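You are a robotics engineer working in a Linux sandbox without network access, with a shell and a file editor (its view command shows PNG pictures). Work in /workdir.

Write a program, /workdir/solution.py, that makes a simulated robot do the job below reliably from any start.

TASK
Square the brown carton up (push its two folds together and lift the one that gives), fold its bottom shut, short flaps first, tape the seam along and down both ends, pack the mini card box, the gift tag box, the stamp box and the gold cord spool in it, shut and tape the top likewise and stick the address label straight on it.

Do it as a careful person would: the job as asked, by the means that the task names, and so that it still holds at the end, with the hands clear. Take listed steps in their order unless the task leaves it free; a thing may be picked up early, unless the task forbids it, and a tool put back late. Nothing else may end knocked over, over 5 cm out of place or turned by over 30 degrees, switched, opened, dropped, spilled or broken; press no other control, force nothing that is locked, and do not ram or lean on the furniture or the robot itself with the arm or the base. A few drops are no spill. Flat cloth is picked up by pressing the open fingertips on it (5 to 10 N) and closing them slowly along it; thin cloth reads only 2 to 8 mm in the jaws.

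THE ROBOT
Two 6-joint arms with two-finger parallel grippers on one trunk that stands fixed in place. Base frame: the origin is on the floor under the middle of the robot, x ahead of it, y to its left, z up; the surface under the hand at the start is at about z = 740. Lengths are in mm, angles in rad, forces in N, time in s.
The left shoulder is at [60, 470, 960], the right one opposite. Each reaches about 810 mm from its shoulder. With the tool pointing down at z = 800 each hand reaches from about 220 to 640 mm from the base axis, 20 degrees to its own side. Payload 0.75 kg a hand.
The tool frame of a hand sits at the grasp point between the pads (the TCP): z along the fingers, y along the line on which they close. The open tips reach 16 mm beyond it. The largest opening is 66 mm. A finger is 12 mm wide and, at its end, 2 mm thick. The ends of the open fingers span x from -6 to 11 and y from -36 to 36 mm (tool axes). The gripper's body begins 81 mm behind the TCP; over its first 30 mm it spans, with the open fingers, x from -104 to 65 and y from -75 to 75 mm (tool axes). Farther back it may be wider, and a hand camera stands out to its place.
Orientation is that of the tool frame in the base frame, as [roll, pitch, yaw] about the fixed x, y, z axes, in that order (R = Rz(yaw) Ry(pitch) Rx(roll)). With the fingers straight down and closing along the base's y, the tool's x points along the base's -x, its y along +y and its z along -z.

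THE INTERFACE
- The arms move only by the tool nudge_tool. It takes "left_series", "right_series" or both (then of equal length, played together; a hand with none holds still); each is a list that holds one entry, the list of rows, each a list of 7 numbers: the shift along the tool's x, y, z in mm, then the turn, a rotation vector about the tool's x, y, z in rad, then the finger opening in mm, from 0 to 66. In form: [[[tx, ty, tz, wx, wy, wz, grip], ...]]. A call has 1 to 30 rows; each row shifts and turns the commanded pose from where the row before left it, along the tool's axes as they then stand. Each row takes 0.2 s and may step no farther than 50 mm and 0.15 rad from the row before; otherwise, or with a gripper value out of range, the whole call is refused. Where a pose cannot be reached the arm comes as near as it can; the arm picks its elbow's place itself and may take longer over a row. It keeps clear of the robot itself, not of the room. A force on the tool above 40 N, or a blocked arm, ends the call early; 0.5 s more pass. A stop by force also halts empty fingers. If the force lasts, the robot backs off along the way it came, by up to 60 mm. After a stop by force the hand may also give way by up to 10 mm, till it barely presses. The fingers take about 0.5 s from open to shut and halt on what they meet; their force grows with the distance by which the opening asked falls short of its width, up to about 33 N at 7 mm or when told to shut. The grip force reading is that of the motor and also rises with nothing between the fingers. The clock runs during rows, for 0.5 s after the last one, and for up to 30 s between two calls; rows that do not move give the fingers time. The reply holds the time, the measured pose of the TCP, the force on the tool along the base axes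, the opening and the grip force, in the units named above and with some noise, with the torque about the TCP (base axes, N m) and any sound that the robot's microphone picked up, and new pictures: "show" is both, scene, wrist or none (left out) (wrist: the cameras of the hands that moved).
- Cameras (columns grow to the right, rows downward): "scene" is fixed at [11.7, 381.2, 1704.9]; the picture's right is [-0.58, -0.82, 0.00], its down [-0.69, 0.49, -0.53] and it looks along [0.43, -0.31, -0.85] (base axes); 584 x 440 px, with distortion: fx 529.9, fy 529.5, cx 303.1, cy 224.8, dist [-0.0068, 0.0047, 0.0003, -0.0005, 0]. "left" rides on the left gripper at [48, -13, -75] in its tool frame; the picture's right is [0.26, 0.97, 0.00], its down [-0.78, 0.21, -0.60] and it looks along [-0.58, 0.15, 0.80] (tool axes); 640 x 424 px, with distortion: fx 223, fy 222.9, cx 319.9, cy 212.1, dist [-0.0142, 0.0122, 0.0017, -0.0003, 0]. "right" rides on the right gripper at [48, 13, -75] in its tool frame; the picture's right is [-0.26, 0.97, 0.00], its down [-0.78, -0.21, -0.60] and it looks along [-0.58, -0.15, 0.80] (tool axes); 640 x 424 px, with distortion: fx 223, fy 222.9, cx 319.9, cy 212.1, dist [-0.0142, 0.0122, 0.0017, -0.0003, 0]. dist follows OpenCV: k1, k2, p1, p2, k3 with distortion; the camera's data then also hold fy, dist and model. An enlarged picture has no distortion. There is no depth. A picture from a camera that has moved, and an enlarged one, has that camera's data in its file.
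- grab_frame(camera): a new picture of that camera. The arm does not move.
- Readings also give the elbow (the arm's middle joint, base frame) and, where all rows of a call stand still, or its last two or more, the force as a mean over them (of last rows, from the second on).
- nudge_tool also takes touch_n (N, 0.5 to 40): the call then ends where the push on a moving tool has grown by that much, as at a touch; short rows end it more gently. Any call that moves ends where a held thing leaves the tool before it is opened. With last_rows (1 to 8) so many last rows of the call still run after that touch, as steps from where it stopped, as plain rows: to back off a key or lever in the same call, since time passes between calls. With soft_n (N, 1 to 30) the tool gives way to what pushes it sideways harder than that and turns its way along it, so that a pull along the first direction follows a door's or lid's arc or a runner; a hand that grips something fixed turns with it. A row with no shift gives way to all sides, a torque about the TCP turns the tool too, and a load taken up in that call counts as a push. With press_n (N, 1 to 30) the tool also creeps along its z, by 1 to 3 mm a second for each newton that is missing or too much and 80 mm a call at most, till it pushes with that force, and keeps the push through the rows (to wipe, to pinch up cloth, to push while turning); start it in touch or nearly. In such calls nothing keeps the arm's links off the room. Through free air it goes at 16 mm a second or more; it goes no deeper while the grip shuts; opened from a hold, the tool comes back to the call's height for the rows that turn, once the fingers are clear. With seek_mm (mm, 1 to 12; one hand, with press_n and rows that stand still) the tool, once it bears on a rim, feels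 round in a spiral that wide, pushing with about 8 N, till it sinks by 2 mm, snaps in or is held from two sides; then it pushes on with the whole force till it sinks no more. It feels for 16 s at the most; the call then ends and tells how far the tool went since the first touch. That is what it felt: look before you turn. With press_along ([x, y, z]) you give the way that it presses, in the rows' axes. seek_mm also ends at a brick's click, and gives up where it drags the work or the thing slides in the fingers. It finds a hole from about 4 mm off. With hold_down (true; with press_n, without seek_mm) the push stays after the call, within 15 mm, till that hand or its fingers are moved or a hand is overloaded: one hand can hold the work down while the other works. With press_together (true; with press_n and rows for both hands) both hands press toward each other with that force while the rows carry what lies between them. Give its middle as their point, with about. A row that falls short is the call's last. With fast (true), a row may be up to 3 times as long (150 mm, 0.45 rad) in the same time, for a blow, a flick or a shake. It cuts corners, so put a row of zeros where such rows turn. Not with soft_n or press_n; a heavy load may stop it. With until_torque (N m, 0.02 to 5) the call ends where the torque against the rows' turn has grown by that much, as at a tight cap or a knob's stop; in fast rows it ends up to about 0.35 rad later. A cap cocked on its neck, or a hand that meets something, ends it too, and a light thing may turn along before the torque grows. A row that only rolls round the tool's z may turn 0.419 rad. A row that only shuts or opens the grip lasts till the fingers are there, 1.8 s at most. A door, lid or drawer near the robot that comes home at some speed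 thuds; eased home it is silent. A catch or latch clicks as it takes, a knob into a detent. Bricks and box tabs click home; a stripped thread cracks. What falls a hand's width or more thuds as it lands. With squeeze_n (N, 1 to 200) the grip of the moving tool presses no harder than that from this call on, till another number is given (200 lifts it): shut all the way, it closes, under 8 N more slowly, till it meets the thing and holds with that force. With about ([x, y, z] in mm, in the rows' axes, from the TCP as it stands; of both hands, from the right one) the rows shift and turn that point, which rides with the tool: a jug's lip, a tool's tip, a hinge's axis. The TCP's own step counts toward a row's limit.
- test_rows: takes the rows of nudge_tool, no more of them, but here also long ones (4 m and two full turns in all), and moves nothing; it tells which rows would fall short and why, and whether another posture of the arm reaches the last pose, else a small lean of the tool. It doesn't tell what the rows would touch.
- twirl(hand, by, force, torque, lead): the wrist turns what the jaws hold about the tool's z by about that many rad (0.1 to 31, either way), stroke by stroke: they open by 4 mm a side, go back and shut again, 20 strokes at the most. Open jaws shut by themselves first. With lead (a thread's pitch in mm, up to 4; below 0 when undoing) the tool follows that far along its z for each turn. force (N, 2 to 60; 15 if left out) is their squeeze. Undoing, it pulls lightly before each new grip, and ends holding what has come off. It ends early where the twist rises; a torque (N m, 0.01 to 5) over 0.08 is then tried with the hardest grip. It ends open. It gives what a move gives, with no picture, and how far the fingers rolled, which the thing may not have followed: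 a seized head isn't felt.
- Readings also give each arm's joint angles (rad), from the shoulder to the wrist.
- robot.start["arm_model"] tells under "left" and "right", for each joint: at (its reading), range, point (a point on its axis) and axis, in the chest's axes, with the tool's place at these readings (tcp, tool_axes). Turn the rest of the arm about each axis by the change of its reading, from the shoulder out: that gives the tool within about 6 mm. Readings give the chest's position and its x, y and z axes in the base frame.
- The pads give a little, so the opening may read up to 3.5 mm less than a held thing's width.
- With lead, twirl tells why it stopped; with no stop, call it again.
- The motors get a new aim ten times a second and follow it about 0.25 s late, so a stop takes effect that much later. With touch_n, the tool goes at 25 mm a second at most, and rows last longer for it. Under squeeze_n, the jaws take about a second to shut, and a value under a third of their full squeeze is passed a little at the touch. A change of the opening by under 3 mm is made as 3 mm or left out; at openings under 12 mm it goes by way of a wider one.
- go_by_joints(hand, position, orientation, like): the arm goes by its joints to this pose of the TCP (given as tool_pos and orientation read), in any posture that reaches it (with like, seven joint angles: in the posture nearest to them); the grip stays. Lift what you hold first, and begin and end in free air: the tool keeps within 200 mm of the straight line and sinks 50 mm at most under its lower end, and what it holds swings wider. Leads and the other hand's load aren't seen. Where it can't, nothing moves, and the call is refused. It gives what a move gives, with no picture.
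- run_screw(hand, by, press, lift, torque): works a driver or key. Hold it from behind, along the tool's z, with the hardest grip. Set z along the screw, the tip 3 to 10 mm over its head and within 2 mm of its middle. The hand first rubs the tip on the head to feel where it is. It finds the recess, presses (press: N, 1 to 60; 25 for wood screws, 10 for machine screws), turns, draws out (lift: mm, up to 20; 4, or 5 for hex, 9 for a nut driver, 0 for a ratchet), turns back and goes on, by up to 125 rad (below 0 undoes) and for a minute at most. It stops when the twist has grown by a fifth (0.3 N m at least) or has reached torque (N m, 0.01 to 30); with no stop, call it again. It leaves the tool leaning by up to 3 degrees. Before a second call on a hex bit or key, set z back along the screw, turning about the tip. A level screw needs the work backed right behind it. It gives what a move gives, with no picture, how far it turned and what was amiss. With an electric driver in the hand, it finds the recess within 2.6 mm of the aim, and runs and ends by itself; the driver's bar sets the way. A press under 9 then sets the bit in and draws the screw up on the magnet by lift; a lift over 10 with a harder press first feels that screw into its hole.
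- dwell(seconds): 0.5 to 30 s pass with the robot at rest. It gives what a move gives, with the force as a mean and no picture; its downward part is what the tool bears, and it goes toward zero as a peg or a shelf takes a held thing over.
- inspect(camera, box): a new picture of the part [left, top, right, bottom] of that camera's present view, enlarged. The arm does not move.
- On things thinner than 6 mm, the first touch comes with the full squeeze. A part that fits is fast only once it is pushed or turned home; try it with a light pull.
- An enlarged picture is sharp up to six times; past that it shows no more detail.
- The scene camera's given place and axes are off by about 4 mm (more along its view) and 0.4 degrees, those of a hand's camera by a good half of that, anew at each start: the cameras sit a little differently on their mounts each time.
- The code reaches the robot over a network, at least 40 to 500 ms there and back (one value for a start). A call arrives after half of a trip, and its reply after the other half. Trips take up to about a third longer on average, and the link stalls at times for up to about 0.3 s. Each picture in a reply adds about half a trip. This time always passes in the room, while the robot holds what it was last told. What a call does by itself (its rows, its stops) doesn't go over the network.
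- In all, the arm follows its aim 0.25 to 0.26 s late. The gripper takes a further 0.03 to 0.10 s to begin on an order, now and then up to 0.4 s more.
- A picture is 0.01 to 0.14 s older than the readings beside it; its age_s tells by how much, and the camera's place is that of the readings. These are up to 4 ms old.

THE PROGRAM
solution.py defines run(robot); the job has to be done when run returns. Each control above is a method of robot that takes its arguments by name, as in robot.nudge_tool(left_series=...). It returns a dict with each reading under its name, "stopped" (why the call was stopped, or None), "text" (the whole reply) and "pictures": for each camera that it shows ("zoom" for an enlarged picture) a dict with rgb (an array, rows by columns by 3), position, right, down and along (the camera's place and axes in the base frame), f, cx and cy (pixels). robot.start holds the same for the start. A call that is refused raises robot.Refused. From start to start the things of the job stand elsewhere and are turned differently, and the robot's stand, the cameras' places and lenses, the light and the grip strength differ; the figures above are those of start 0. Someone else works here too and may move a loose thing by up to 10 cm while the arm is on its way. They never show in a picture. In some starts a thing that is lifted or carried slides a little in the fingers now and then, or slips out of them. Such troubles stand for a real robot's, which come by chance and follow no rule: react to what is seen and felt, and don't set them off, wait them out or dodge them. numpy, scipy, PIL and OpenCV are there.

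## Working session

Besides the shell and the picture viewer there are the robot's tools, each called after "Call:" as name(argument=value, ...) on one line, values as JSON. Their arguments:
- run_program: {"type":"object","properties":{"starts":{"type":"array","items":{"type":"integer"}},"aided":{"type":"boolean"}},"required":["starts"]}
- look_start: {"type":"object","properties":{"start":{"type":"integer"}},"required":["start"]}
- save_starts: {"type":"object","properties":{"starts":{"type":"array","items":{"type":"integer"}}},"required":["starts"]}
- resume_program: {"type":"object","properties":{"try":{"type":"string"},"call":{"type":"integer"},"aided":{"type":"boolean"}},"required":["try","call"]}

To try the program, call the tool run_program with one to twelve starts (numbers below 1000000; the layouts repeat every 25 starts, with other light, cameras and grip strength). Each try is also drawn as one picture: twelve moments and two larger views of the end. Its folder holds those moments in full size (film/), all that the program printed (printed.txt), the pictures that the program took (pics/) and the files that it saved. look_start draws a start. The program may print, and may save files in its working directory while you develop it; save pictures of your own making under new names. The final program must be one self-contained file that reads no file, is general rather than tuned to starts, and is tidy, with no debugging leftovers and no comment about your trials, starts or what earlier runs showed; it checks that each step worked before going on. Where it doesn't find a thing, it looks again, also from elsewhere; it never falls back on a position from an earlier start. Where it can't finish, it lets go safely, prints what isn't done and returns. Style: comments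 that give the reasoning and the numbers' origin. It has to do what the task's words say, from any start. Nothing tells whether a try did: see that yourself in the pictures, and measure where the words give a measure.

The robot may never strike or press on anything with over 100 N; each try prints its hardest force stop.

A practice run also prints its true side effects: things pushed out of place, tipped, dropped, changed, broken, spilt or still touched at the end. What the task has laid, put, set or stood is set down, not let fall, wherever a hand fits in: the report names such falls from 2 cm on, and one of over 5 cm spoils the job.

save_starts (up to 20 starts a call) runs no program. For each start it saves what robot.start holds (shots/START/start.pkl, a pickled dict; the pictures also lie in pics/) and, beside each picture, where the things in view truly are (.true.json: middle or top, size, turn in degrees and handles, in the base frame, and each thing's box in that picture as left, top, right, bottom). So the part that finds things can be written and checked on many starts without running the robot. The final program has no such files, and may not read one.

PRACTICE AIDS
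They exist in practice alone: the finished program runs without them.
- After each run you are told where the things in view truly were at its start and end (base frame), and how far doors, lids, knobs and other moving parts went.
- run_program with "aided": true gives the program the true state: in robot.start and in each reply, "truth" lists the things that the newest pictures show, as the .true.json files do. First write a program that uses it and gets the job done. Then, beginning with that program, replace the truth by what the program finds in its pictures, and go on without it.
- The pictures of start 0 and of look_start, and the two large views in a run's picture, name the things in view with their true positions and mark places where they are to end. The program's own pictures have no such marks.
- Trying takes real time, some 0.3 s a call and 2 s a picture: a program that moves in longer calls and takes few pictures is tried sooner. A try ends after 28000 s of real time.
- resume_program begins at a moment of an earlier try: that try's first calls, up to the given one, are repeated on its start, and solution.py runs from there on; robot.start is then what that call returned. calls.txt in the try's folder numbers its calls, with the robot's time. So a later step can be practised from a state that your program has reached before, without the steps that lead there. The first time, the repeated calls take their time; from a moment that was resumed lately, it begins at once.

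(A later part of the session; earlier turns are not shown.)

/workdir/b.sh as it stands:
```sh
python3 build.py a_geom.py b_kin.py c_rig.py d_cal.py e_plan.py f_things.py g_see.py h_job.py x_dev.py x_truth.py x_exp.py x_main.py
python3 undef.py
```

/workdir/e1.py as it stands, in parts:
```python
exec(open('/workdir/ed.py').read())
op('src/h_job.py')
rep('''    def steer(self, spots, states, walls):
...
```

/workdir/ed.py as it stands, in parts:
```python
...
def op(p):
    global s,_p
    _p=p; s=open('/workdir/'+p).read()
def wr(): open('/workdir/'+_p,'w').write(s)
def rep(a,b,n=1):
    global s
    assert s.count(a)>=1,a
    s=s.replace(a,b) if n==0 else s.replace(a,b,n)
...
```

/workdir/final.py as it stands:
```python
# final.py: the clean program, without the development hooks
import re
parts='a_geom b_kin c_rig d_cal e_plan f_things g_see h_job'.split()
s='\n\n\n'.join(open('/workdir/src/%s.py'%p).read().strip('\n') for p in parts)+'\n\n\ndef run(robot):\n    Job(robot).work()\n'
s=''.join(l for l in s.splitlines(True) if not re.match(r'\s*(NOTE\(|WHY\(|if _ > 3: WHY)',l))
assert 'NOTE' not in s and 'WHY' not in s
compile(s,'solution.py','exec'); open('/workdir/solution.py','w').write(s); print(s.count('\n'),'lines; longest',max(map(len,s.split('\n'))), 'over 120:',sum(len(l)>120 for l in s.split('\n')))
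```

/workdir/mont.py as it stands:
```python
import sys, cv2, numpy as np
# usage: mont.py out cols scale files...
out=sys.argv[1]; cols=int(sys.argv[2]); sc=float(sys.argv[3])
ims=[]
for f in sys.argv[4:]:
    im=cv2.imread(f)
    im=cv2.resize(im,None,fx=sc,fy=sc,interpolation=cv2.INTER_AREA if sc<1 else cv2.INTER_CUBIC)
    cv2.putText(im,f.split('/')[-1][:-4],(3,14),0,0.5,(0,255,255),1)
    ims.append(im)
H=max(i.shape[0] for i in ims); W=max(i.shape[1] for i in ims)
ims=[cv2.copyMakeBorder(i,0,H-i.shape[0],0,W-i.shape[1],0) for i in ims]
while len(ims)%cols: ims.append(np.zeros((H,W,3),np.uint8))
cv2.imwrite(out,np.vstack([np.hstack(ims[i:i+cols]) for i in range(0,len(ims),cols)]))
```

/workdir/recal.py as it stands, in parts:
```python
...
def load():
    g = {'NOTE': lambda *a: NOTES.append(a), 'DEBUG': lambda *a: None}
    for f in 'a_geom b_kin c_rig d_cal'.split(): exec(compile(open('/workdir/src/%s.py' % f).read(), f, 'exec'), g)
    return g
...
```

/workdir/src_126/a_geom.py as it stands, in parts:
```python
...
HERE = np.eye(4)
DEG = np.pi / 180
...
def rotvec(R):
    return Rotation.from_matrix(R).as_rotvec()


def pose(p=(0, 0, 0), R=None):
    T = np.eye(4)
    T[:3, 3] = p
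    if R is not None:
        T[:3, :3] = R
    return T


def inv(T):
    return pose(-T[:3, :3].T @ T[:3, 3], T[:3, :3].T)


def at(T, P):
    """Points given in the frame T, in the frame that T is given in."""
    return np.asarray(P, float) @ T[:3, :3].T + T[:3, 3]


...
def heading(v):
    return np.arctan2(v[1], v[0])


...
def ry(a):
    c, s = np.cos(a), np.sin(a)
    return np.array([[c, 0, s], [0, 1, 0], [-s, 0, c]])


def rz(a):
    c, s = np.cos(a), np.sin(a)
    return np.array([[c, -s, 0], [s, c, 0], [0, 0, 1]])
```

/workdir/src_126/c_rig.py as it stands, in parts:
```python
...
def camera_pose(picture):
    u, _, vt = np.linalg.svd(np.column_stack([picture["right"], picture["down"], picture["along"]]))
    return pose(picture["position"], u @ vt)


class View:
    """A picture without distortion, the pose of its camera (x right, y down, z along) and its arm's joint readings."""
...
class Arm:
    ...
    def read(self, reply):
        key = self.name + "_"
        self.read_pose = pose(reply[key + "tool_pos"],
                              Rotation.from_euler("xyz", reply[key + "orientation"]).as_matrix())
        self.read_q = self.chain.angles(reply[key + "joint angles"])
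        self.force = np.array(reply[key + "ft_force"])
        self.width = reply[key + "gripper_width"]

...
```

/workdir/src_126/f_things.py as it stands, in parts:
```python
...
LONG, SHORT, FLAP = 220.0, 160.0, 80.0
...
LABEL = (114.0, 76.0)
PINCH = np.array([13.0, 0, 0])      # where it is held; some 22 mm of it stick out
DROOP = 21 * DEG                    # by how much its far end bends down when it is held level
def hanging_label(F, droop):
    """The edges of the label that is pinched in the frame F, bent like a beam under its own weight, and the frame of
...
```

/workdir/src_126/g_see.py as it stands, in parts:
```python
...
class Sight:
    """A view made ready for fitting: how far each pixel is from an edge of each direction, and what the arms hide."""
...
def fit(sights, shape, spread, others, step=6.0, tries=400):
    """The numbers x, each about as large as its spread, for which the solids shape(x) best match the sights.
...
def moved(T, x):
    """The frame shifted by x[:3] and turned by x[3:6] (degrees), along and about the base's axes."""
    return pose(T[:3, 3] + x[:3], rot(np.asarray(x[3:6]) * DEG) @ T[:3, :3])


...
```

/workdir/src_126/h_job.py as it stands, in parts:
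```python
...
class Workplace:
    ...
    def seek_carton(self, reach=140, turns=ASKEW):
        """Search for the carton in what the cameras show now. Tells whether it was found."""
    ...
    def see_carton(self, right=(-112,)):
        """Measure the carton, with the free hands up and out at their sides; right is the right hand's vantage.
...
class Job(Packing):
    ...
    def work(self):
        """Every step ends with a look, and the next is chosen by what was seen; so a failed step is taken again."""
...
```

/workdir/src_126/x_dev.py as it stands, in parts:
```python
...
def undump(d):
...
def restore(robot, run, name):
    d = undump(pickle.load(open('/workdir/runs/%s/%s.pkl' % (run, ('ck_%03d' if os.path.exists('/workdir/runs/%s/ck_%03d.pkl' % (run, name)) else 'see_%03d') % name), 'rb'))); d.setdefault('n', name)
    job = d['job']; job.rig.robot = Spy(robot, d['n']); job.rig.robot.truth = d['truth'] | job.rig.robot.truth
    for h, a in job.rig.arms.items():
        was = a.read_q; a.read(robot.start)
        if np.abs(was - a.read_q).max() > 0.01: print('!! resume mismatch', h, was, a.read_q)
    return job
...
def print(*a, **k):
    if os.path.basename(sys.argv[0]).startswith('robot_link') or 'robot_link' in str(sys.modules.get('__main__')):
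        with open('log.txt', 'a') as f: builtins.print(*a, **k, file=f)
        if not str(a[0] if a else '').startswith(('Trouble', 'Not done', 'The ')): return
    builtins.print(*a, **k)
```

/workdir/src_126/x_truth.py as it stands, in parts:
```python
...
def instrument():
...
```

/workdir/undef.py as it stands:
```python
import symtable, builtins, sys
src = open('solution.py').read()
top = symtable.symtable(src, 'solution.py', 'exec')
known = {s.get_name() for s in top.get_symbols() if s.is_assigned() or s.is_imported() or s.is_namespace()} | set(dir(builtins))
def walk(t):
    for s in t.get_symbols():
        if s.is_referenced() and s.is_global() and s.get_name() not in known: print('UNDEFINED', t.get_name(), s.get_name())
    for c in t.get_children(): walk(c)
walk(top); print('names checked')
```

```bash
cd /workdir && python3 mont.py v/a.png 5 0.5 $(ls runs/128_start354/pics/*.png | sort -V | tail -11 | head -5) $(ls runs/129_start354/pics/*.png | sort -V | tail -16); sed -n 240,283p solution.py; grep -n -A22 "def confirm" solution.py
```

```text
def camera_pose(picture):
    u, _, vt = np.linalg.svd(np.column_stack([picture["right"], picture["down"], picture["along"]]))
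    return pose(picture["position"], u @ vt)


class View:
    """A picture without distortion, the pose of its camera (x right, y down, z along) and its arm's joint readings."""

    def __init__(self, picture, T, name, read_q=None):
        self.T, self.name, self.read_q = T, name, read_q
        self.f = float(picture["f"])
        self.centre = np.array([picture["cx"], picture["cy"]]) - 0.5        # counted from the pixels' middles
        self.rgb = np.ascontiguousarray(picture["rgb"])
        if picture.get("dist") is not None:
            K = np.array([[self.f, 0, self.centre[0]], [0, picture["fy"], self.centre[1]], [0, 0, 1]])
            even = K.copy()
            even[1, 1] = self.f
            maps = cv2.initUndistortRectifyMap(K, np.array(picture["dist"], float), None, even,
                                               self.rgb.shape[1::-1], cv2.CV_32FC1)
            self.rgb = cv2.remap(self.rgb, *maps, cv2.INTER_CUBIC, borderMode=cv2.BORDER_REPLICATE)
        self.size = np.array(self.rgb.shape[1::-1])

    @property
    def eye(self):
        return self.T[:3, 3]

    def project(self, P):
        Q = (np.asarray(P, float) - self.eye) @ self.T[:3, :3]
        return self.f * Q[..., :2] / np.maximum(Q[..., 2:], 1.0) + self.centre

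    def rays(self, uv):
        xy = (np.asarray(uv, float) - self.centre) / self.f
        d = np.concatenate([xy, np.ones_like(xy[..., :1])], -1) @ self.T[:3, :3].T
        return d / np.linalg.norm(d, axis=-1, keepdims=True)

    def hit(self, uv, height):
        """Where the rays of these pixels cross a level plane."""
        d = self.rays(uv)
        return self.eye + d * ((height - self.eye[2]) / np.minimum(d[..., 2:], -1e-3))

    def holds(self, uv, margin=2):
        return ((uv >= margin) & (uv <= self.size - 1 - margin)).all(-1)


1740:    def confirm(self):
1741-        self.unmoved("carton", self.sights(CAMERAS, self.carton.outline()))
1742-
1743-    def seek_carton(self, reach=140, turns=ASKEW):
1744-        """Search for the carton in what the cameras show now. Tells whether it was found."""
1745-        sights = self.sights(CAMERAS, self.carton.outline(), reach)
1746-        likely = list(dict.fromkeys([self.carton, self.last_seen or self.carton]))
1747-        for guesses in (likely, likely + [mishap for carton in likely for mishap in carton.mishaps()]):
1748-            carton, _, share = search_carton(sights, guesses, self.screens("carton"), reach, turns)
1749-            if share > FOUND + 0.08 * (guesses is likely):
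1750-                self.carton = self.last_seen = carton
1751-                return True
1752-        return False
1753-
1754-    def see_carton(self, right=(-112,)):
1755-        """Measure the carton, with the free hands up and out at their sides; right is the right hand's vantage.
1756-
1757-        Returns what the cameras see from there.
1758-        """
1759-        hands = [h for h in HANDS if not (self.held and self.held.arm.name == h)]
1760-        for k, round_ in enumerate((0, 0, 35, -25)):
1761-            target = self.carton.middle() + 35 * self.carton.T[:3, 2]
1762-            places = {"left": (112 + round_,), "right": (right[0] - round_, *right[1:])}
```

View /workdir/v/a.png

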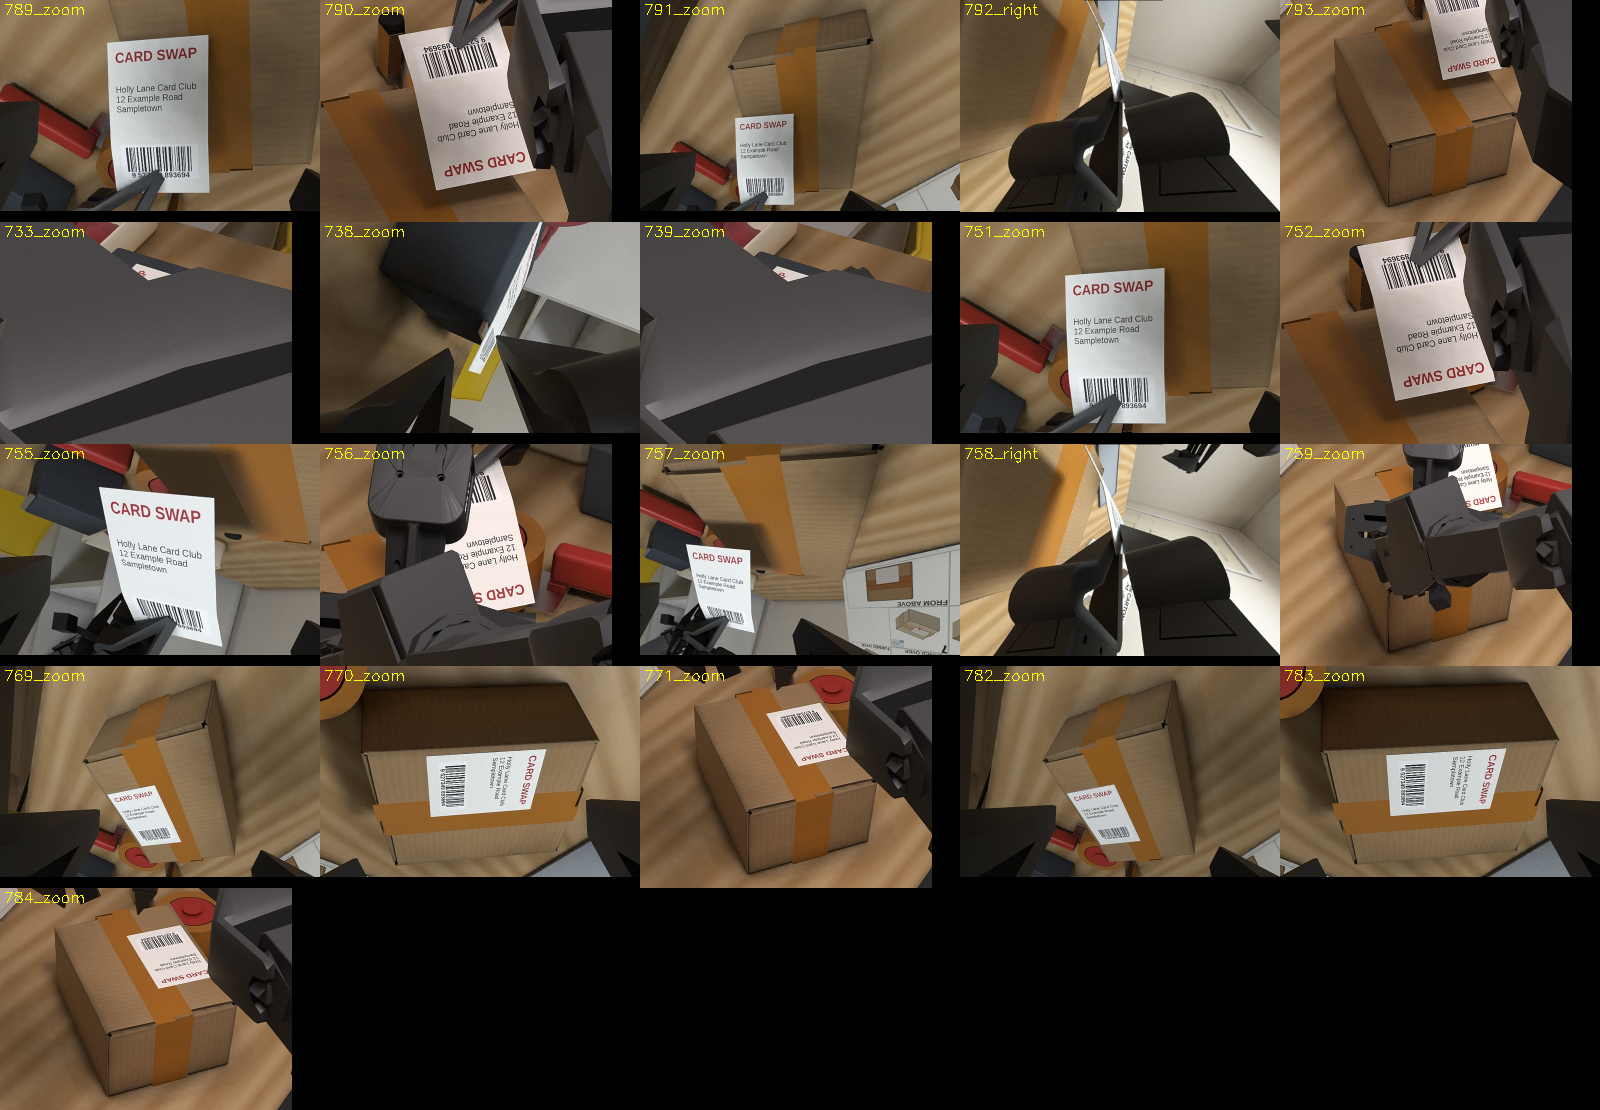

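```bash
cd /workdir && cat hg.py | head -30; cat runs/128_start354/pics/789_zoom.json | head -c 700; echo; cat runs/129_start354/pics/751_zoom.json | head -c 700; echo; grep -n -A22 "def sights" solution.py; grep -n -B2 -A14 "see_%03d" src/x_truth.py src/x_exp.py | head -50; cat build.py
```

```text
import glob, re, numpy as np
rows = []
for f in sorted(glob.glob('runs/1[0-2]*/log.txt')):
    for k, seg in enumerate(re.split(r'== \d+ seal \n', open(f).read())[1:]):
        seg = seg.split('\n== ')[0]
        X = np.array([[float(v) for v in m.split()] for m in re.findall(r'held gun \S+ \[(.*?)\]', seg)])
        if len(X):
            C = np.cumsum(X, 0)
            rows.append((f[5:17], k, len(X), C[np.abs(C[:, 0]).argmax(), 0], C[np.abs(C[:, 2]).argmax(), 2], C[np.abs(C[:, 4]).argmax(), 4], np.abs(X[:, 2]).argmax(), re.findall(r'Trouble: (.*)', seg)[:1]))
print(len(rows))
A = np.array([r[3:6] for r in rows]); print(np.percentile(A, [1, 5, 50, 95, 99], axis=0).round(1))
for r in rows:
    if abs(r[4]) > 5 or abs(r[5]) > 12 or abs(r[3]) > 18: print(*[round(v, 1) if isinstance(v, float) else v for v in r])
{"position": [250.3, 208.3, 1163.3], "right": [0.6272, 0.7393, -0.2453], "down": [0.5821, -0.2356, 0.7782], "along": [0.5175, -0.6309, -0.578], "f": 826.9, "cx": 341.7, "cy": 467.3, "age_s": 0.048}
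{"position": [271.8, 204.0, 1162.6], "right": [0.6237, 0.7409, -0.2491], "down": [0.5856, -0.2319, 0.7767], "along": [0.5178, -0.6303, -0.5785], "f": 819.3, "cx": 341.6, "cy": 466.9, "age_s": 0.049}
1693:    def sights(self, cameras, points, around=0.0):
1694-        """Pictures that show these points and the table around them."""
1695-        points = np.vstack([points + around * level(a) for a in np.arange(4) * np.pi / 2])
1696-        return [Sight(self.rig.look(name, points), self.rig.arms.values()) for name in cameras]
1697-
1698-    def screens(self, *without):
1699-        """What may hide a thing from a camera."""
1700-        boxes = [b for name in self.places if name not in without + ("tray",) for b in self.things.get(name, [])]
1701-        return boxes + (self.carton.boxes() if self.carton and "carton" not in without else [])
1702-
1703-    def corners(self, *names):
1704-        return box_corners([b for name in names for b in placed(self.places[name], THINGS[name].bulk)])
1705-
1706-    def locate(self, hand, names, reaches=(30, 150, 320, 320)):
1707-        """Look for things where they were last seen; then ever farther around, from other sides and turned any way."""
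1708-        names, side = list(names), self.rig.arms[hand].chain.side
1709-        for reach, bearing in zip(reaches, (165, 165, 115, 215)):
1710-            points = self.corners(*names)
1711-            self.look_from(**{hand: self.vantage(hand, points.mean(0), bearing * side, 62, min(300 + reach, 480))})
1712-            sights = self.sights((hand, "scene"), points, reach - 20)
1713-            for name in list(names):
1714-                T, thing = self.places[name], THINGS[name]
1715-                if reach > 300 and thing.turns == ASKEW:
src/x_truth.py-70-    def record(job, S, *a):
src/x_truth.py-71-        R = job.rig.robot; R.fresh = dict(R.since); fr = sys._getframe(2); kind = fr.f_code.co_name
src/x_truth.py:72:        keep('see_%03d' % R.n, dict(kind=kind, views=[x.view for x in S], truth=R.fresh, job=job))
src/x_truth.py-73-    def carton(job, r, *a):
src/x_truth.py-74-        R = job.rig.robot; c = job.carton; out = 'carton [%d] %s' % (R.n, cstr(c).split(' F1')[0])
src/x_truth.py-75-        if R.fresh:
src/x_truth.py-76-            t, seen, cost = true_carton(c, R.fresh); e = np.linalg.norm(c.outline() - t.outline(), axis=1).max()
src/x_truth.py-77-            out += ' err %.0f' % e + (' TRUE ' + cstr(t, seen) if e > 11 else '')
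src/x_truth.py-78-        print(squeeze(out))
src/x_truth.py-79-    def located(job, r, hand, names, *a):
src/x_truth.py-80-        out = 'located [%d]' % job.rig.robot.n
src/x_truth.py-81-        for n in names:
src/x_truth.py-82-            F, G = job.places[n], true_frame(n, job.rig.robot.fresh); out += ' %s %s %.0f' % (n[:5], np.round(F[:2, 3]), heading(F[:3, 0]) / DEG)
src/x_truth.py-83-            if G is not None: out += ' e%s' % np.round(F[:3, 3] - G[:3, 3])
src/x_truth.py-84-        print(squeeze(out))
src/x_truth.py-85-    def gun(job, r, *a):
src/x_truth.py-86-        G = inv(job.seam_frame()) @ job.rig.right.now @ inv(job.grip); out = '   roller [%d] %s axis %s w%.0f' % (job.rig.robot.n, np.round(G[:3, 3]), np.round(G[:3, 2] / DEG), job.rig.right.width)
import sys
parts=sys.argv[1:]
open('solution.py','w').write('\n'.join(open(p if '/' in p else 'src/'+p).read() for p in parts))
```

```bash
cd /workdir && cat src/{a_geom,b_kin,c_rig,d_cal,e_plan,f_things,g_see,h_job,x_dev,x_truth}.py > devlib.py && cat > lb.py <<'E'
from devlib import *
import copy
from PIL import Image
d = undump(pickle.load(open('runs/129_start354/see_695.pkl','rb'))); job = d['job']; views = d['views']
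def pic(run, n):
    j = json.load(open('runs/%s/pics/%s.json' % (run, n))); j['rgb'] = np.array(Image.open('runs/%s/pics/%s.png' % (run, n)).convert('RGB')); return j
a, b = pic('129_start354', '751_zoom'), pic('128_start354', '789_zoom')
D = inv(camera_pose(a)) @ views[0].T
V = [View(b, camera_pose(b) @ D, 'left'), View(pic('128_start354', '790_zoom'), views[1].T, 'scene')]
# the hand: from the right camera's reading
ra, rb = camera_pose(pic('129_start354', '758_right')), camera_pose(pic('128_start354', '792_right'))
M = rb @ inv(ra); right = job.rig.right
print('hand moved', (M @ right.aim)[:3, 3] - right.aim[:3, 3], rotvec(M[:3, :3]) / DEG, job.label_plan)
for tag, VV, aim in (('129', views, right.aim), ('128', V, M @ right.aim)):
    F, droop = aim @ inv(job.grip) @ pose(PINCH), DROOP * np.cos(job.label_plan[0] * DEG)
    hanging = lambda x: hanging_label(F @ moved(HERE, x), droop + x[6] * DEG)
    wanted = hanging(np.zeros(7))[1]
    S = [Sight(v, job.rig.arms.values()) for v in VV]
    for w in (1, 2, 3):
        x, sc, share = fit(S, lambda x: hanging(x)[0], w * np.array([6, 6, 2, 2, 2, 5, 6]), [], 10.0)
        end = hanging(x)[1]
        print(tag, w, x.round(1), round(sc, 1), round(share, 2), (end[:3, 3] - wanted[:3, 3]).round(1), round((heading(end[:3, 1]) - heading(wanted[:3, 1])) / DEG, 1))
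E
python3 lb.py
```

```text
hand moved [-18.74   5.08  -1.26] [-0.09  0.29 -0.91] (30, -52, 1)
129 1 [-3.5  3.4  1.8  0.1 -0.9 -0.3 -0.7] 134.6 0.83 [-1.5 -2.6  5. ] -0.3
129 2 [-3.3  3.   3.4 -0.3 -1.8 -0.1  0.5] 135.0 0.84 [-2.  -1.7  6.5] 0.0
129 3 [-3.2  2.7  4.2 -0.6 -2.6 -0.1  1.4] 135.2 0.84 [-2.3 -1.2  7.2] 0.2
128 1 [ 2.2  3.2  2.  -1.5 -1.   0.1 -1.2] 122.9 0.82 [-5.8  1.   3. ] 0.8
128 2 [ 2.5  0.5  6.4 -7.1 -2.8  0.9 -3.8] 151.0 0.86 [-9.3  7.4 11.8] 4.2
128 3 [ 3.  -0.7  9.8 -8.3 -3.7  1.2 -2.5] 155.6 0.88 [-10.3   9.6  14.4] 4.9
```

```bash
cd /workdir && grep -E "held label|label at|take the label" runs/105_start226/log.txt; python3 - <<'E'
import glob,re,numpy as np
from devlib import *
import builtins; print=builtins.print
rows=[]
for f in sorted(glob.glob('runs/1[012]*/log.txt')):
    if int(f[5:8])<106: continue
    t=open(f).read()
    H=re.findall(r'held label (\S+) \[(.*?)\]',t); A=re.findall(r'label at \[(.*?)\] (\S+)',t); P=re.findall(r'take the label right \S+ \((.*?)\)',t)
    if not(H and A and P): continue
    x=np.array(H[-1][1].split(),float); pos=np.array(A[-1][0].split(),float); a=float(A[-1][1]); p=[int(v) for v in P[-1].split(',')]
    F=pose(R=ry(p[1]*DEG)); droop=DROOP*np.cos(p[1]*DEG)
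    hang=lambda x: hanging_label(F@moved(HERE,x),droop+x[6]*DEG)[1]
    def corr(x):
        w,e=hang(0*x),hang(x); E=pose(w[:3,3],rz(heading(w[:3,1])-heading(e[:3,1])))@pose(-e[:3,3])
        m=np.array([48,0,0.]); return heading(E[:3,0])/DEG,(at(E,m)-m)*(1 if p[2]>0 else -1)
    c,s=corr(x); y=x.copy(); y[3]=0; c2,s2=corr(y)
    rows.append((a,a+c2-c,pos[1]+FLAP/2,pos[1]+FLAP/2+s2[1]-s[1],pos[0],x[3],x[5],c))
R=np.array(rows); print(len(R)); print('angle now, no twist; across now, no twist; along; x3; x5; c'); print(R.mean(0)); print(R.std(0)); print(np.abs(R).max(0))
print(np.linalg.lstsq(np.c_[R[:,5],R[:,6],np.ones(len(R))],R[:,0]-R[:,7],rcond=None)[0], FLAP, LABEL)
E
```

```text
   pick take the label right 3.36 (30,38,52,1)
   held label 0.61 [25.2 -2.   3.8  2.5  0.4 -5.8 -8.3] -0.64
   held label 0.62 [ 28.2 -12.3   4.5   1.3   0.5  -7.5  -6. ] -0.42
   label at [-28.31 -23.04  -0.23] 7.04
   label at [-28.22 -23.51   0.03] 6.94
58
angle now, no twist; across now, no twist; along; x3; x5; c
[ 0.05  0.    1.14  0.98 -0.09  0.09 -0.12  0.15]
[0.62 0.52 1.39 1.31 2.14 0.43 0.75 0.69]
[1.76 1.46 4.76 4.69 4.61 1.5  3.6  3.06]
[ 0.26  0.48 -0.07] 80.0 (114.0, 76.0)
```

```bash
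cd /workdir && python3 - <<'E'
exec(open('/workdir/ed.py').read())
op('src/h_job.py')
rep('''        end = hanging(x)[1]
''','''        x[3] = 0        # a twist about the label's length looks like a turn from above, but flattens out as it is laid
        end = hanging(x)[1]
''')
wr()
E
python3 final.py && python3 undef.py && diff solution.py src_126/solution_126.py; mkdir -p src_130 && cp src/*.py src_130/ && cp solution.py src_130/solution_130.py
```

```text
2909 lines; longest 120 over 120: 0
names checked
2756d2755
<         x[3] = 0        # a twist about the label's length looks like a turn from above, but flattens out as it is laid
```

View /workdir/v/c.png

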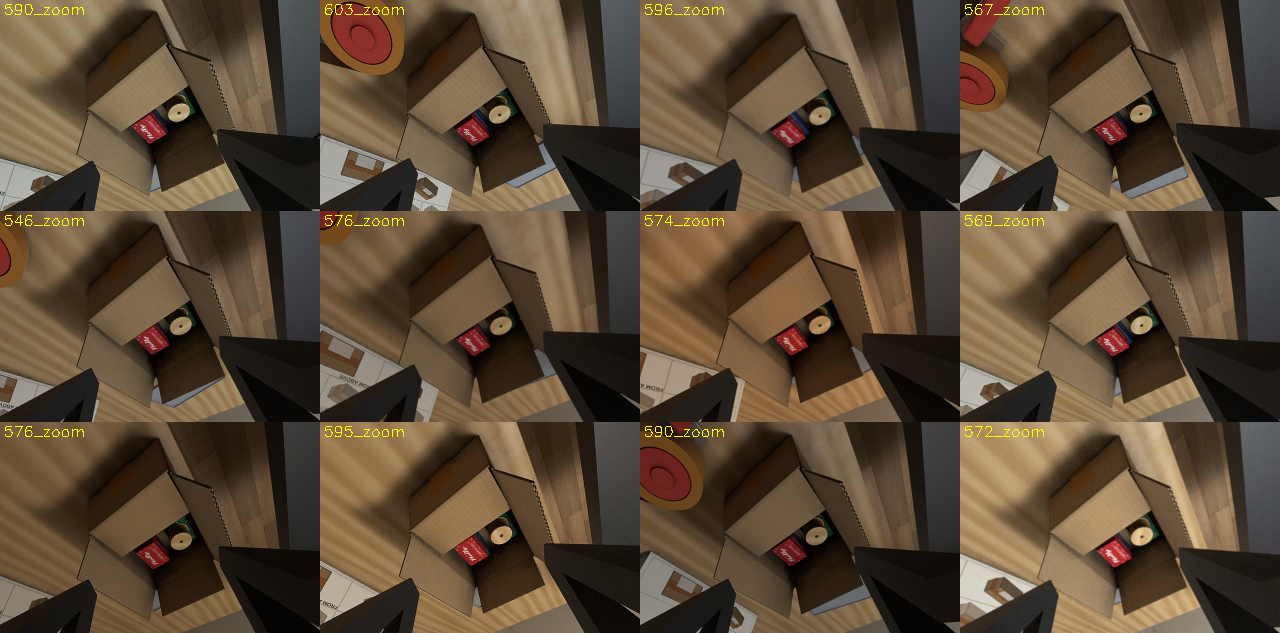

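```bash
cd /workdir && sed -n 293,345p solution.py; ls runs/129_start354/ck_6*
```

```text
class Arm:
    """What is known of one arm. `aim` is where the tool should truly be, `command` what the robot holds."""

    def __init__(self, name, start):
        self.name = name
        self.stated = Chain(start["arm_model"][name], np.array(start["chest position"]))
        self.chain = copy.copy(self.stated)     # with the shoulder where it truly is
        self.offset = np.zeros(6)       # true minus read joint angles, from the calibration
        self.mount = np.eye(4)          # the camera's true pose in its stated pose
        self.load = None                # mass (kg) and middle (tool frame) of what the hand holds
        self.carried = None             # balls that cover it
        self.grip = OPEN
        self.read(start)
        self.resume()

    def read(self, reply):
        key = self.name + "_"
        self.read_pose = pose(reply[key + "tool_pos"],
                              Rotation.from_euler("xyz", reply[key + "orientation"]).as_matrix())
        self.read_q = self.chain.angles(reply[key + "joint angles"])
        self.force = np.array(reply[key + "ft_force"])
        self.width = reply[key + "gripper_width"]

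    def resume(self):
        """Go on from where the arm stands, as the robot does after a stop."""
        self.aim_q = self.q
        self.command = self.read_pose
        self.drag = np.zeros(6)
        self.bias = np.zeros(6)

    @property
    def q(self):
        return self.read_q + self.offset

    @property
    def now(self):
        return self.chain.forward(self.q)

    @property
    def aim(self):
        return self.chain.forward(self.aim_q)

    @property
    def flipped(self):
        """Whether the wrist is bent backward."""
        return self.aim_q[4] < 0

    def solve(self, T):
        """Angles for a tool pose, with the wrist bent the way that it is now."""
        return self.chain.inverse(T, flip=self.flipped)

    def leg(self, A, B):
        """Distance, angle and the largest turn of a joint between two tool poses."""
runs/129_start354/ck_666.pkl
runs/129_start354/ck_673.pkl
runs/129_start354/ck_686.pkl
```

```bash
cd /workdir && cat > src/x_main.py <<'E'
STOP = None
def run(robot):
    instrument()
    old = undump(pickle.load(open('/workdir/runs/129_start354/see_695.pkl', 'rb')))['job']
    job = restore(robot, '129_start354', 695)
    for h, a in job.rig.arms.items():
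        o = old.rig.arms[h]
        a.command = a.read_pose @ inv(o.read_pose) @ o.command
        a.aim_q = o.aim_q + a.read_q - o.read_q
    job.seek_carton()
    job.see_carton()
    job.work()
E
sh b.sh; cp src/main_std.txt src/x_main.py
```

```text
names checked
```

Call:
resume_program(try="128_start354", call=733, aided=true)

```text
start 354: the program ran to its end; ended at 1645 s after 48 calls; force stops 0; side effects: none; picture: runs/130_start354/film.png
truly, at the start (base frame, mm): brown carton middle [364.0, 157.0, 742.0], turned -82.0 degrees; mini card box middle [487.0, 445.0, 761.0], turned -79.0 degrees; brown carton inside top [320.0, 151.0, 823.0], turned -82.0 degrees; gift tag box middle [398.0, 426.0, 758.0], turned -84.0 degrees; stamp box middle [304.0, 460.0, 759.0], turned -77.0 degrees; gold cord spool middle [319.0, 366.0, 761.0], turned 99.0 degrees; address label middle [357.0, -382.0, 815.0], turned -90.0 degrees; brown carton back bottom flap middle [295.0, -14.0, 751.0], turned to 0.0 degrees (shut 90.0, open 0.0); brown carton front bottom flap middle [273.0, 145.0, 742.0], turned to 0.0 degrees (shut 90.0, open 0.0); brown carton back wall middle [386.0, -1.0, 751.0], turned to 178.0 degrees (shut 90.0, open 0.0); brown carton left bottom flap middle [273.0, 175.0, 748.0], turned to 0.0 degrees (shut 90.0, open 0.0); brown carton left wall middle [360.0, 187.0, 748.0], turned to 2.0 degrees (shut 90.0, open 0.0); brown carton back top flap middle [476.0, 11.0, 751.0], turned to 0.0 degrees (shut 90.0, open 0.0); brown carton front top flap middle [454.0, 169.0, 742.0], turned to 0.0 degrees (shut 90.0, open 0.0); brown carton left top flap middle [446.0, 199.0, 748.0], turned to 0.0 degrees (shut 90.0, open 0.0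); red tape gun middle [411.0, -179.0, 769.0], turned 3.0 degrees
truly, at the end (base frame, mm): brown carton middle [452.0, 110.0, 792.0], turned -38.0 degrees; mini card box middle [399.0, 95.0, 764.0], turned -38.0 degrees; brown carton inside top [402.0, 46.0, 748.0], turned -38.0 degrees; gift tag box middle [352.0, 34.0, 761.0], turned -38.0 degrees; stamp box middle [397.0, 95.0, 796.0], turned -37.0 degrees; gold cord spool middle [356.0, 36.0, 792.0], turned 114.0 degrees; address label middle [379.0, 11.0, 845.0], turned 52.0 degrees; brown carton left top flap middle [349.0, 88.0, 839.0], turned to 89.9 degrees (shut 90.0, open 0.0); brown carton back top flap middle [381.0, 9.0, 843.0], turned to 90.2 degrees (shut 90.0, open 0.0); brown carton front top flap middle [427.0, 78.0, 843.0], turned to 90.2 degrees (shut 90.0, open 0.0); brown carton left wall middle [316.0, 112.0, 792.0], turned to 87.6 degrees (shut 90.0, open 0.0); brown carton back wall middle [356.0, -23.0, 792.0], turned to 92.4 degrees (shut 90.0, open 0.0); brown carton right top flap middle [459.0, -1.0, 837.0], turned to 93.4 degrees (shut 90.0, open 0.0); red tape gun middle [424.0, -180.0, 769.0], turned 6.0 degrees; brown carton right wall middle [492.0, -25.0, 792.0], turned to 87.6 degrees (shut 90.0, open 0.0); brown carton left bottom flap middle [349.0, 88.0, 745.0], turned to 89.7 degrees (shut 90.0, open 0.0)
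truly, parts that move: brown carton back bottom flap turns from 90 (shut) to 0 (open) degrees: 0 at the start, -45.1 to 90.4 on the way, 90 at the end; brown carton front bottom flap turns from 90 (shut) to 0 (open) degrees: 0 at the start, -48.2 to 90.4 on the way, 90 at the end; brown carton back wall turns from 90 (shut) to 0 (open) degrees: 178 at the start, 45 to 178 on the way, 92.4 at the end; brown carton left bottom flap turns from 90 (shut) to 0 (open) degrees: 0 at the start, 0 to 152 on the way, 89.7 at the end; brown carton left wall turns from 90 (shut) to 0 (open) degrees: 2 at the start, 2 to 135 on the way, 87.6 at the end; brown carton back top flap turns from 90 (shut) to 0 (open) degrees: 0 at the start, -49.1 to 90.4 on the way, 90.2 at the end; brown carton front top flap turns from 90 (shut) to 0 (open) degrees: 0 at the start, -41.9 to 90.4 on the way, 90.2 at the end; brown carton left top flap turns from 90 (shut) to 0 (open) degrees: 0 at the start, 0 to 109.7 on the way, 89.9 at the end
The carton is packed, taped and labelled; the label is 0.0 degrees off the seam.
```

```bash
cd /workdir && grep -E "held label|label at" runs/130_start354/log.txt; python3 final.py && python3 undef.py && cmp solution.py src_130/solution_130.py && echo clean build in place
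```

```text
   held label 0.84 [ 3.4  2.1  3.6  0.1 -2.7 -0.1  0.8] 0.97
   held label 0.96 [ 3.2  2.5  1.6  0.5 -4.4 -0.1  2.7] 0.73
   label at [ -0.17 -40.06  -0.09] 0.13
   label at [ -0.37 -40.07   0.05] -0.00
2909 lines; longest 120 over 120: 0
names checked
clean build in place
```

Call:
run_program(starts=[365,366,367,368,369,370,371,372,373,374,375,376])

```text
start 365: the program ran to its end; ended at 1464 s after 743 calls; force stops 0; side effects: none; picture: runs/131_start365/film.png
truly, at the start (base frame, mm): brown carton middle [449.0, 155.0, 742.0], turned -87.0 degrees; mini card box middle [537.0, 424.0, 761.0], turned -113.0 degrees; brown carton inside top [405.0, 153.0, 823.0], turned -87.0 degrees; gift tag box middle [454.0, 458.0, 758.0], turned -118.0 degrees; stamp box middle [395.0, 539.0, 759.0], turned -111.0 degrees; gold cord spool middle [354.0, 454.0, 761.0], turned 65.0 degrees; address label middle [366.0, -361.0, 815.0], turned -110.0 degrees; brown carton back bottom flap middle [365.0, -9.0, 751.0], turned to 0.0 degrees (shut 90.0, open 0.0); brown carton back wall middle [457.0, -4.0, 751.0], turned to 178.0 degrees (shut 90.0, open 0.0); brown carton front bottom flap middle [358.0, 151.0, 742.0], turned to 0.0 degrees (shut 90.0, open 0.0); brown carton left bottom flap middle [360.0, 181.0, 748.0], turned to 0.0 degrees (shut 90.0, open 0.0); brown carton back top flap middle [548.0, 0.0, 751.0], turned to 0.0 degrees (shut 90.0, open 0.0); red tape gun middle [434.0, -192.0, 769.0], turned 7.0 degrees; brown carton left wall middle [448.0, 185.0, 748.0], turned to 2.0 degrees (shut 90.0, open 0.0); goods tray middle [456.0, 463.0, 745.0], turned -115.0 degrees; brown carton front top flap middle [540.0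, 160.0, 742.0], turned to 0.0 degrees (shut 90.0, open 0.0)
truly, at the end (base frame, mm): brown carton middle [467.0, 105.0, 792.0], turned -37.0 degrees; address label middle [398.0, 7.0, 845.0], turned 53.0 degrees; brown carton left top flap middle [365.0, 82.0, 839.0], turned to 89.9 degrees (shut 90.0, open 0.0); brown carton back top flap middle [398.0, 3.0, 843.0], turned to 90.2 degrees (shut 90.0, open 0.0); brown carton front top flap middle [443.0, 72.0, 843.0], turned to 90.2 degrees (shut 90.0, open 0.0); brown carton right top flap middle [477.0, -7.0, 839.0], turned to 90.1 degrees (shut 90.0, open 0.0); brown carton left wall middle [331.0, 105.0, 792.0], turned to 87.7 degrees (shut 90.0, open 0.0); brown carton back wall middle [374.0, -30.0, 792.0], turned to 92.3 degrees (shut 90.0, open 0.0); red tape gun middle [441.0, -192.0, 769.0], turned 11.0 degrees; brown carton right wall middle [510.0, -30.0, 792.0], turned to 87.7 degrees (shut 90.0, open 0.0); label feeder middle [391.0, -370.0, 777.0], turned -110.0 degrees; goods tray middle [456.0, 463.0, 745.0], turned -115.0 degrees
truly, parts that move: brown carton back bottom flap turns from 90 (shut) to 0 (open) degrees: 0 at the start, -40.5 to 90.4 on the way, 90 at the end; brown carton back wall turns from 90 (shut) to 0 (open) degrees: 178 at the start, 45 to 178 on the way, 92.3 at the end; brown carton front bottom flap turns from 90 (shut) to 0 (open) degrees: 0 at the start, -48.5 to 90.3 on the way, 90 at the end; brown carton left bottom flap turns from 90 (shut) to 0 (open) degrees: 0 at the start, 0 to 152 on the way, 89.7 at the end; brown carton back top flap turns from 90 (shut) to 0 (open) degrees: 0 at the start, -47.5 to 90.3 on the way, 90.2 at the end; brown carton left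 wall turns from 90 (shut) to 0 (open) degrees: 2 at the start, 2 to 135 on the way, 87.7 at the end; brown carton front top flap turns from 90 (shut) to 0 (open) degrees: 0 at the start, -47.1 to 90.3 on the way, 90.2 at the end; brown carton left top flap turns from 90 (shut) to 0 (open) degrees: 0 at the start, 0 to 109.8 on the way, 89.9 at the end
The carton is packed, taped and labelled; the label is 0.4 degrees off the seam.

start 366: the program ran to its end; ended at 1508 s after 745 calls; force stops 0; side effects: none; picture: runs/131_start366/film.png
truly, at the start (base frame, mm): brown carton middle [458.0, 49.0, 742.0], turned -104.0 degrees; mini card box middle [601.0, 287.0, 761.0], turned -95.0 degrees; brown carton inside top [415.0, 60.0, 823.0], turned -104.0 degrees; gift tag box middle [511.0, 293.0, 758.0], turned -100.0 degrees; stamp box middle [429.0, 351.0, 759.0], turned -93.0 degrees; gold cord spool middle [418.0, 257.0, 761.0], turned 83.0 degrees; address label middle [431.0, -539.0, 815.0], turned -77.0 degrees; brown carton back bottom flap middle [332.0, -84.0, 751.0], turned to 0.0 degrees (shut 90.0, open 0.0); brown carton right bottom flap middle [328.0, -114.0, 745.0], turned to -0.0 degrees (shut 90.0, open 0.0); brown carton back wall middle [420.0, -106.0, 751.0], turned to 178.0 degrees (shut 90.0, open 0.0); brown carton right wall middle [413.0, -135.0, 745.0], turned to 2.0 degrees (shut 90.0, open 0.0); brown carton back top flap middle [509.0, -128.0, 751.0], turned to 0.0 degrees (shut 90.0, open 0.0); brown carton front bottom flap middle [370.0, 71.0, 742.0], turned to 0.0 degrees (shut 90.0, open 0.0); brown carton right top flap middle [498.0, -156.0, 745.0], turned to -0.0 degrees (shut 90.0, open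 0.0); brown carton left bottom flap middle [381.0, 100.0, 748.0], turned to 0.0 degrees (shut 90.0, open 0.0); brown carton left wall middle [466.0, 79.0, 748.0], turned to 2.0 degrees (shut 90.0, open 0.0)
truly, at the end (base frame, mm): brown carton middle [469.0, 56.0, 792.0], turned -36.0 degrees; address label middle [402.0, -46.0, 845.0], turned -126.0 degrees; brown carton left top flap middle [366.0, 31.0, 839.0], turned to 89.9 degrees (shut 90.0, open 0.0); brown carton back top flap middle [402.0, -47.0, 843.0], turned to 90.2 degrees (shut 90.0, open 0.0); brown carton front top flap middle [445.0, 23.0, 843.0], turned to 90.2 degrees (shut 90.0, open 0.0); brown carton right top flap middle [480.0, -55.0, 839.0], turned to 90.0 degrees (shut 90.0, open 0.0); brown carton back wall middle [378.0, -80.0, 792.0], turned to 92.4 degrees (shut 90.0, open 0.0); brown carton left wall middle [333.0, 54.0, 792.0], turned to 87.6 degrees (shut 90.0, open 0.0); brown carton right wall middle [514.0, -78.0, 792.0], turned to 87.6 degrees (shut 90.0, open 0.0); goods tray middle [511.0, 298.0, 745.0], turned -97.0 degrees; red tape gun middle [545.0, -340.0, 769.0], turned 2.0 degrees
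truly, parts that move: brown carton back bottom flap turns from 90 (shut) to 0 (open) degrees: 0 at the start, -39.9 to 90.4 on the way, 90 at the end; brown carton right bottom flap turns from 90 (shut) to 0 (open) degrees: -0 at the start, -0.1 to 154.2 on the way, 89.7 at the end; brown carton back wall turns from 90 (shut) to 0 (open) degrees: 178 at the start, 45 to 178 on the way, 92.4 at the end; brown carton right wall turns from 90 (shut) to 0 (open) degrees: 2 at the start, 2 to 135 on the way, 87.6 at the end; brown carton back top flap turns from 90 (shut) to 0 (open) degrees: 0 at the start, -48.5 to 90.3 on the way, 90.2 at the end; brown carton front bottom flap turns from 90 (shut) to 0 (open) degrees: 0 at the start, -49 to 90.3 on the way, 90 at the end; brown carton right top flap turns from 90 (shut) to 0 (open) degrees: -0 at the start, -0 to 150.2 on the way, 90 at the end; brown carton left bottom flap turns from 90 (shut) to 0 (open) degrees: 0 at the start, 0 to 151.6 on the way, 89.7 at the end
Trouble: the gold cord spool has moved.
The carton is packed, taped and labelled; the label is 0.2 degrees off the seam.

start 367: the program ran to its end; ended at 1301 s after 720 calls; force stops 0; side effects: none; picture: runs/131_start367/film.png
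truly, at the start (base frame, mm): brown carton middle [487.0, 179.0, 742.0], turned -89.0 degrees; mini card box middle [614.0, 421.0, 761.0], turned -105.0 degrees; brown carton inside top [442.0, 179.0, 823.0], turned -89.0 degrees; gift tag box middle [527.0, 443.0, 758.0], turned -110.0 degrees; stamp box middle [457.0, 514.0, 759.0], turned -103.0 degrees; gold cord spool middle [429.0, 423.0, 761.0], turned 73.0 degrees; address label middle [427.0, -383.0, 815.0], turned -57.0 degrees; brown carton back bottom flap middle [399.0, 18.0, 751.0], turned to 0.0 degrees (shut 90.0, open 0.0); brown carton front bottom flap middle [396.0, 178.0, 742.0], turned to 0.0 degrees (shut 90.0, open 0.0); brown carton back wall middle [490.0, 20.0, 751.0], turned to 178.0 degrees (shut 90.0, open 0.0); goods tray middle [528.0, 447.0, 745.0], turned -107.0 degrees; brown carton left bottom flap middle [399.0, 208.0, 748.0], turned to 0.0 degrees (shut 90.0, open 0.0); brown carton left wall middle [486.0, 210.0, 748.0], turned to 2.0 degrees (shut 90.0, open 0.0); brown carton left top flap middle [574.0, 211.0, 748.0], turned to 0.0 degrees (shut 90.0, open 0.0); brown carton back top flap middle [582.0, 22.0, 751.0], turned to 0.0 degrees (shut 90.0, open 0.0); red tape gun middle [489.0, -197.0, 769.0], turned -1.0 degrees
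truly, at the end (base frame, mm): brown carton middle [474.0, 86.0, 792.0], turned -37.0 degrees; address label middle [406.0, -15.0, 845.0], turned -127.0 degrees; brown carton left top flap middle [372.0, 62.0, 839.0], turned to 89.9 degrees (shut 90.0, open 0.0); brown carton back top flap middle [406.0, -16.0, 843.0], turned to 90.2 degrees (shut 90.0, open 0.0); brown carton front top flap middle [450.0, 54.0, 843.0], turned to 90.2 degrees (shut 90.0, open 0.0); brown carton right top flap middle [484.0, -25.0, 839.0], turned to 90.0 degrees (shut 90.0, open 0.0); brown carton left wall middle [338.0, 85.0, 792.0], turned to 87.6 degrees (shut 90.0, open 0.0); brown carton back wall middle [382.0, -49.0, 792.0], turned to 92.4 degrees (shut 90.0, open 0.0); red tape gun middle [497.0, -202.0, 769.0], turned 2.0 degrees; brown carton right wall middle [518.0, -48.0, 792.0], turned to 87.6 degrees (shut 90.0, open 0.0); label feeder middle [449.0, -369.0, 777.0], turned -57.0 degrees; goods tray middle [528.0, 447.0, 745.0], turned -107.0 degrees
truly, parts that move: brown carton back bottom flap turns from 90 (shut) to 0 (open) degrees: 0 at the start, -42.2 to 90.4 on the way, 90 at the end; brown carton front bottom flap turns from 90 (shut) to 0 (open) degrees: 0 at the start, -48.7 to 90.3 on the way, 90 at the end; brown carton back wall turns from 90 (shut) to 0 (open) degrees: 178 at the start, 45 to 178 on the way, 92.4 at the end; brown carton left bottom flap turns from 90 (shut) to 0 (open) degrees: 0 at the start, 0 to 152 on the way, 89.7 at the end; brown carton left wall turns from 90 (shut) to 0 (open) degrees: 2 at the start, 2 to 135 on the way, 87.6 at the end; brown carton left top flap turns from 90 (shut) to 0 (open) degrees: 0 at the start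, 0 to 109.8 on the way, 89.9 at the end; brown carton back top flap turns from 90 (shut) to 0 (open) degrees: 0 at the start, -48.3 to 90.3 on the way, 90.2 at the end; brown carton front top flap turns from 90 (shut) to 0 (open) degrees: 0 at the start, -40.6 to 90.3 on the way, 90.2 at the end
The carton is packed, taped and labelled; the label is 0.1 degrees off the seam.

start 368: the program ran to its end; ended at 1313 s after 734 calls; force stops 0; side effects: none; picture: runs/131_start368/film.png
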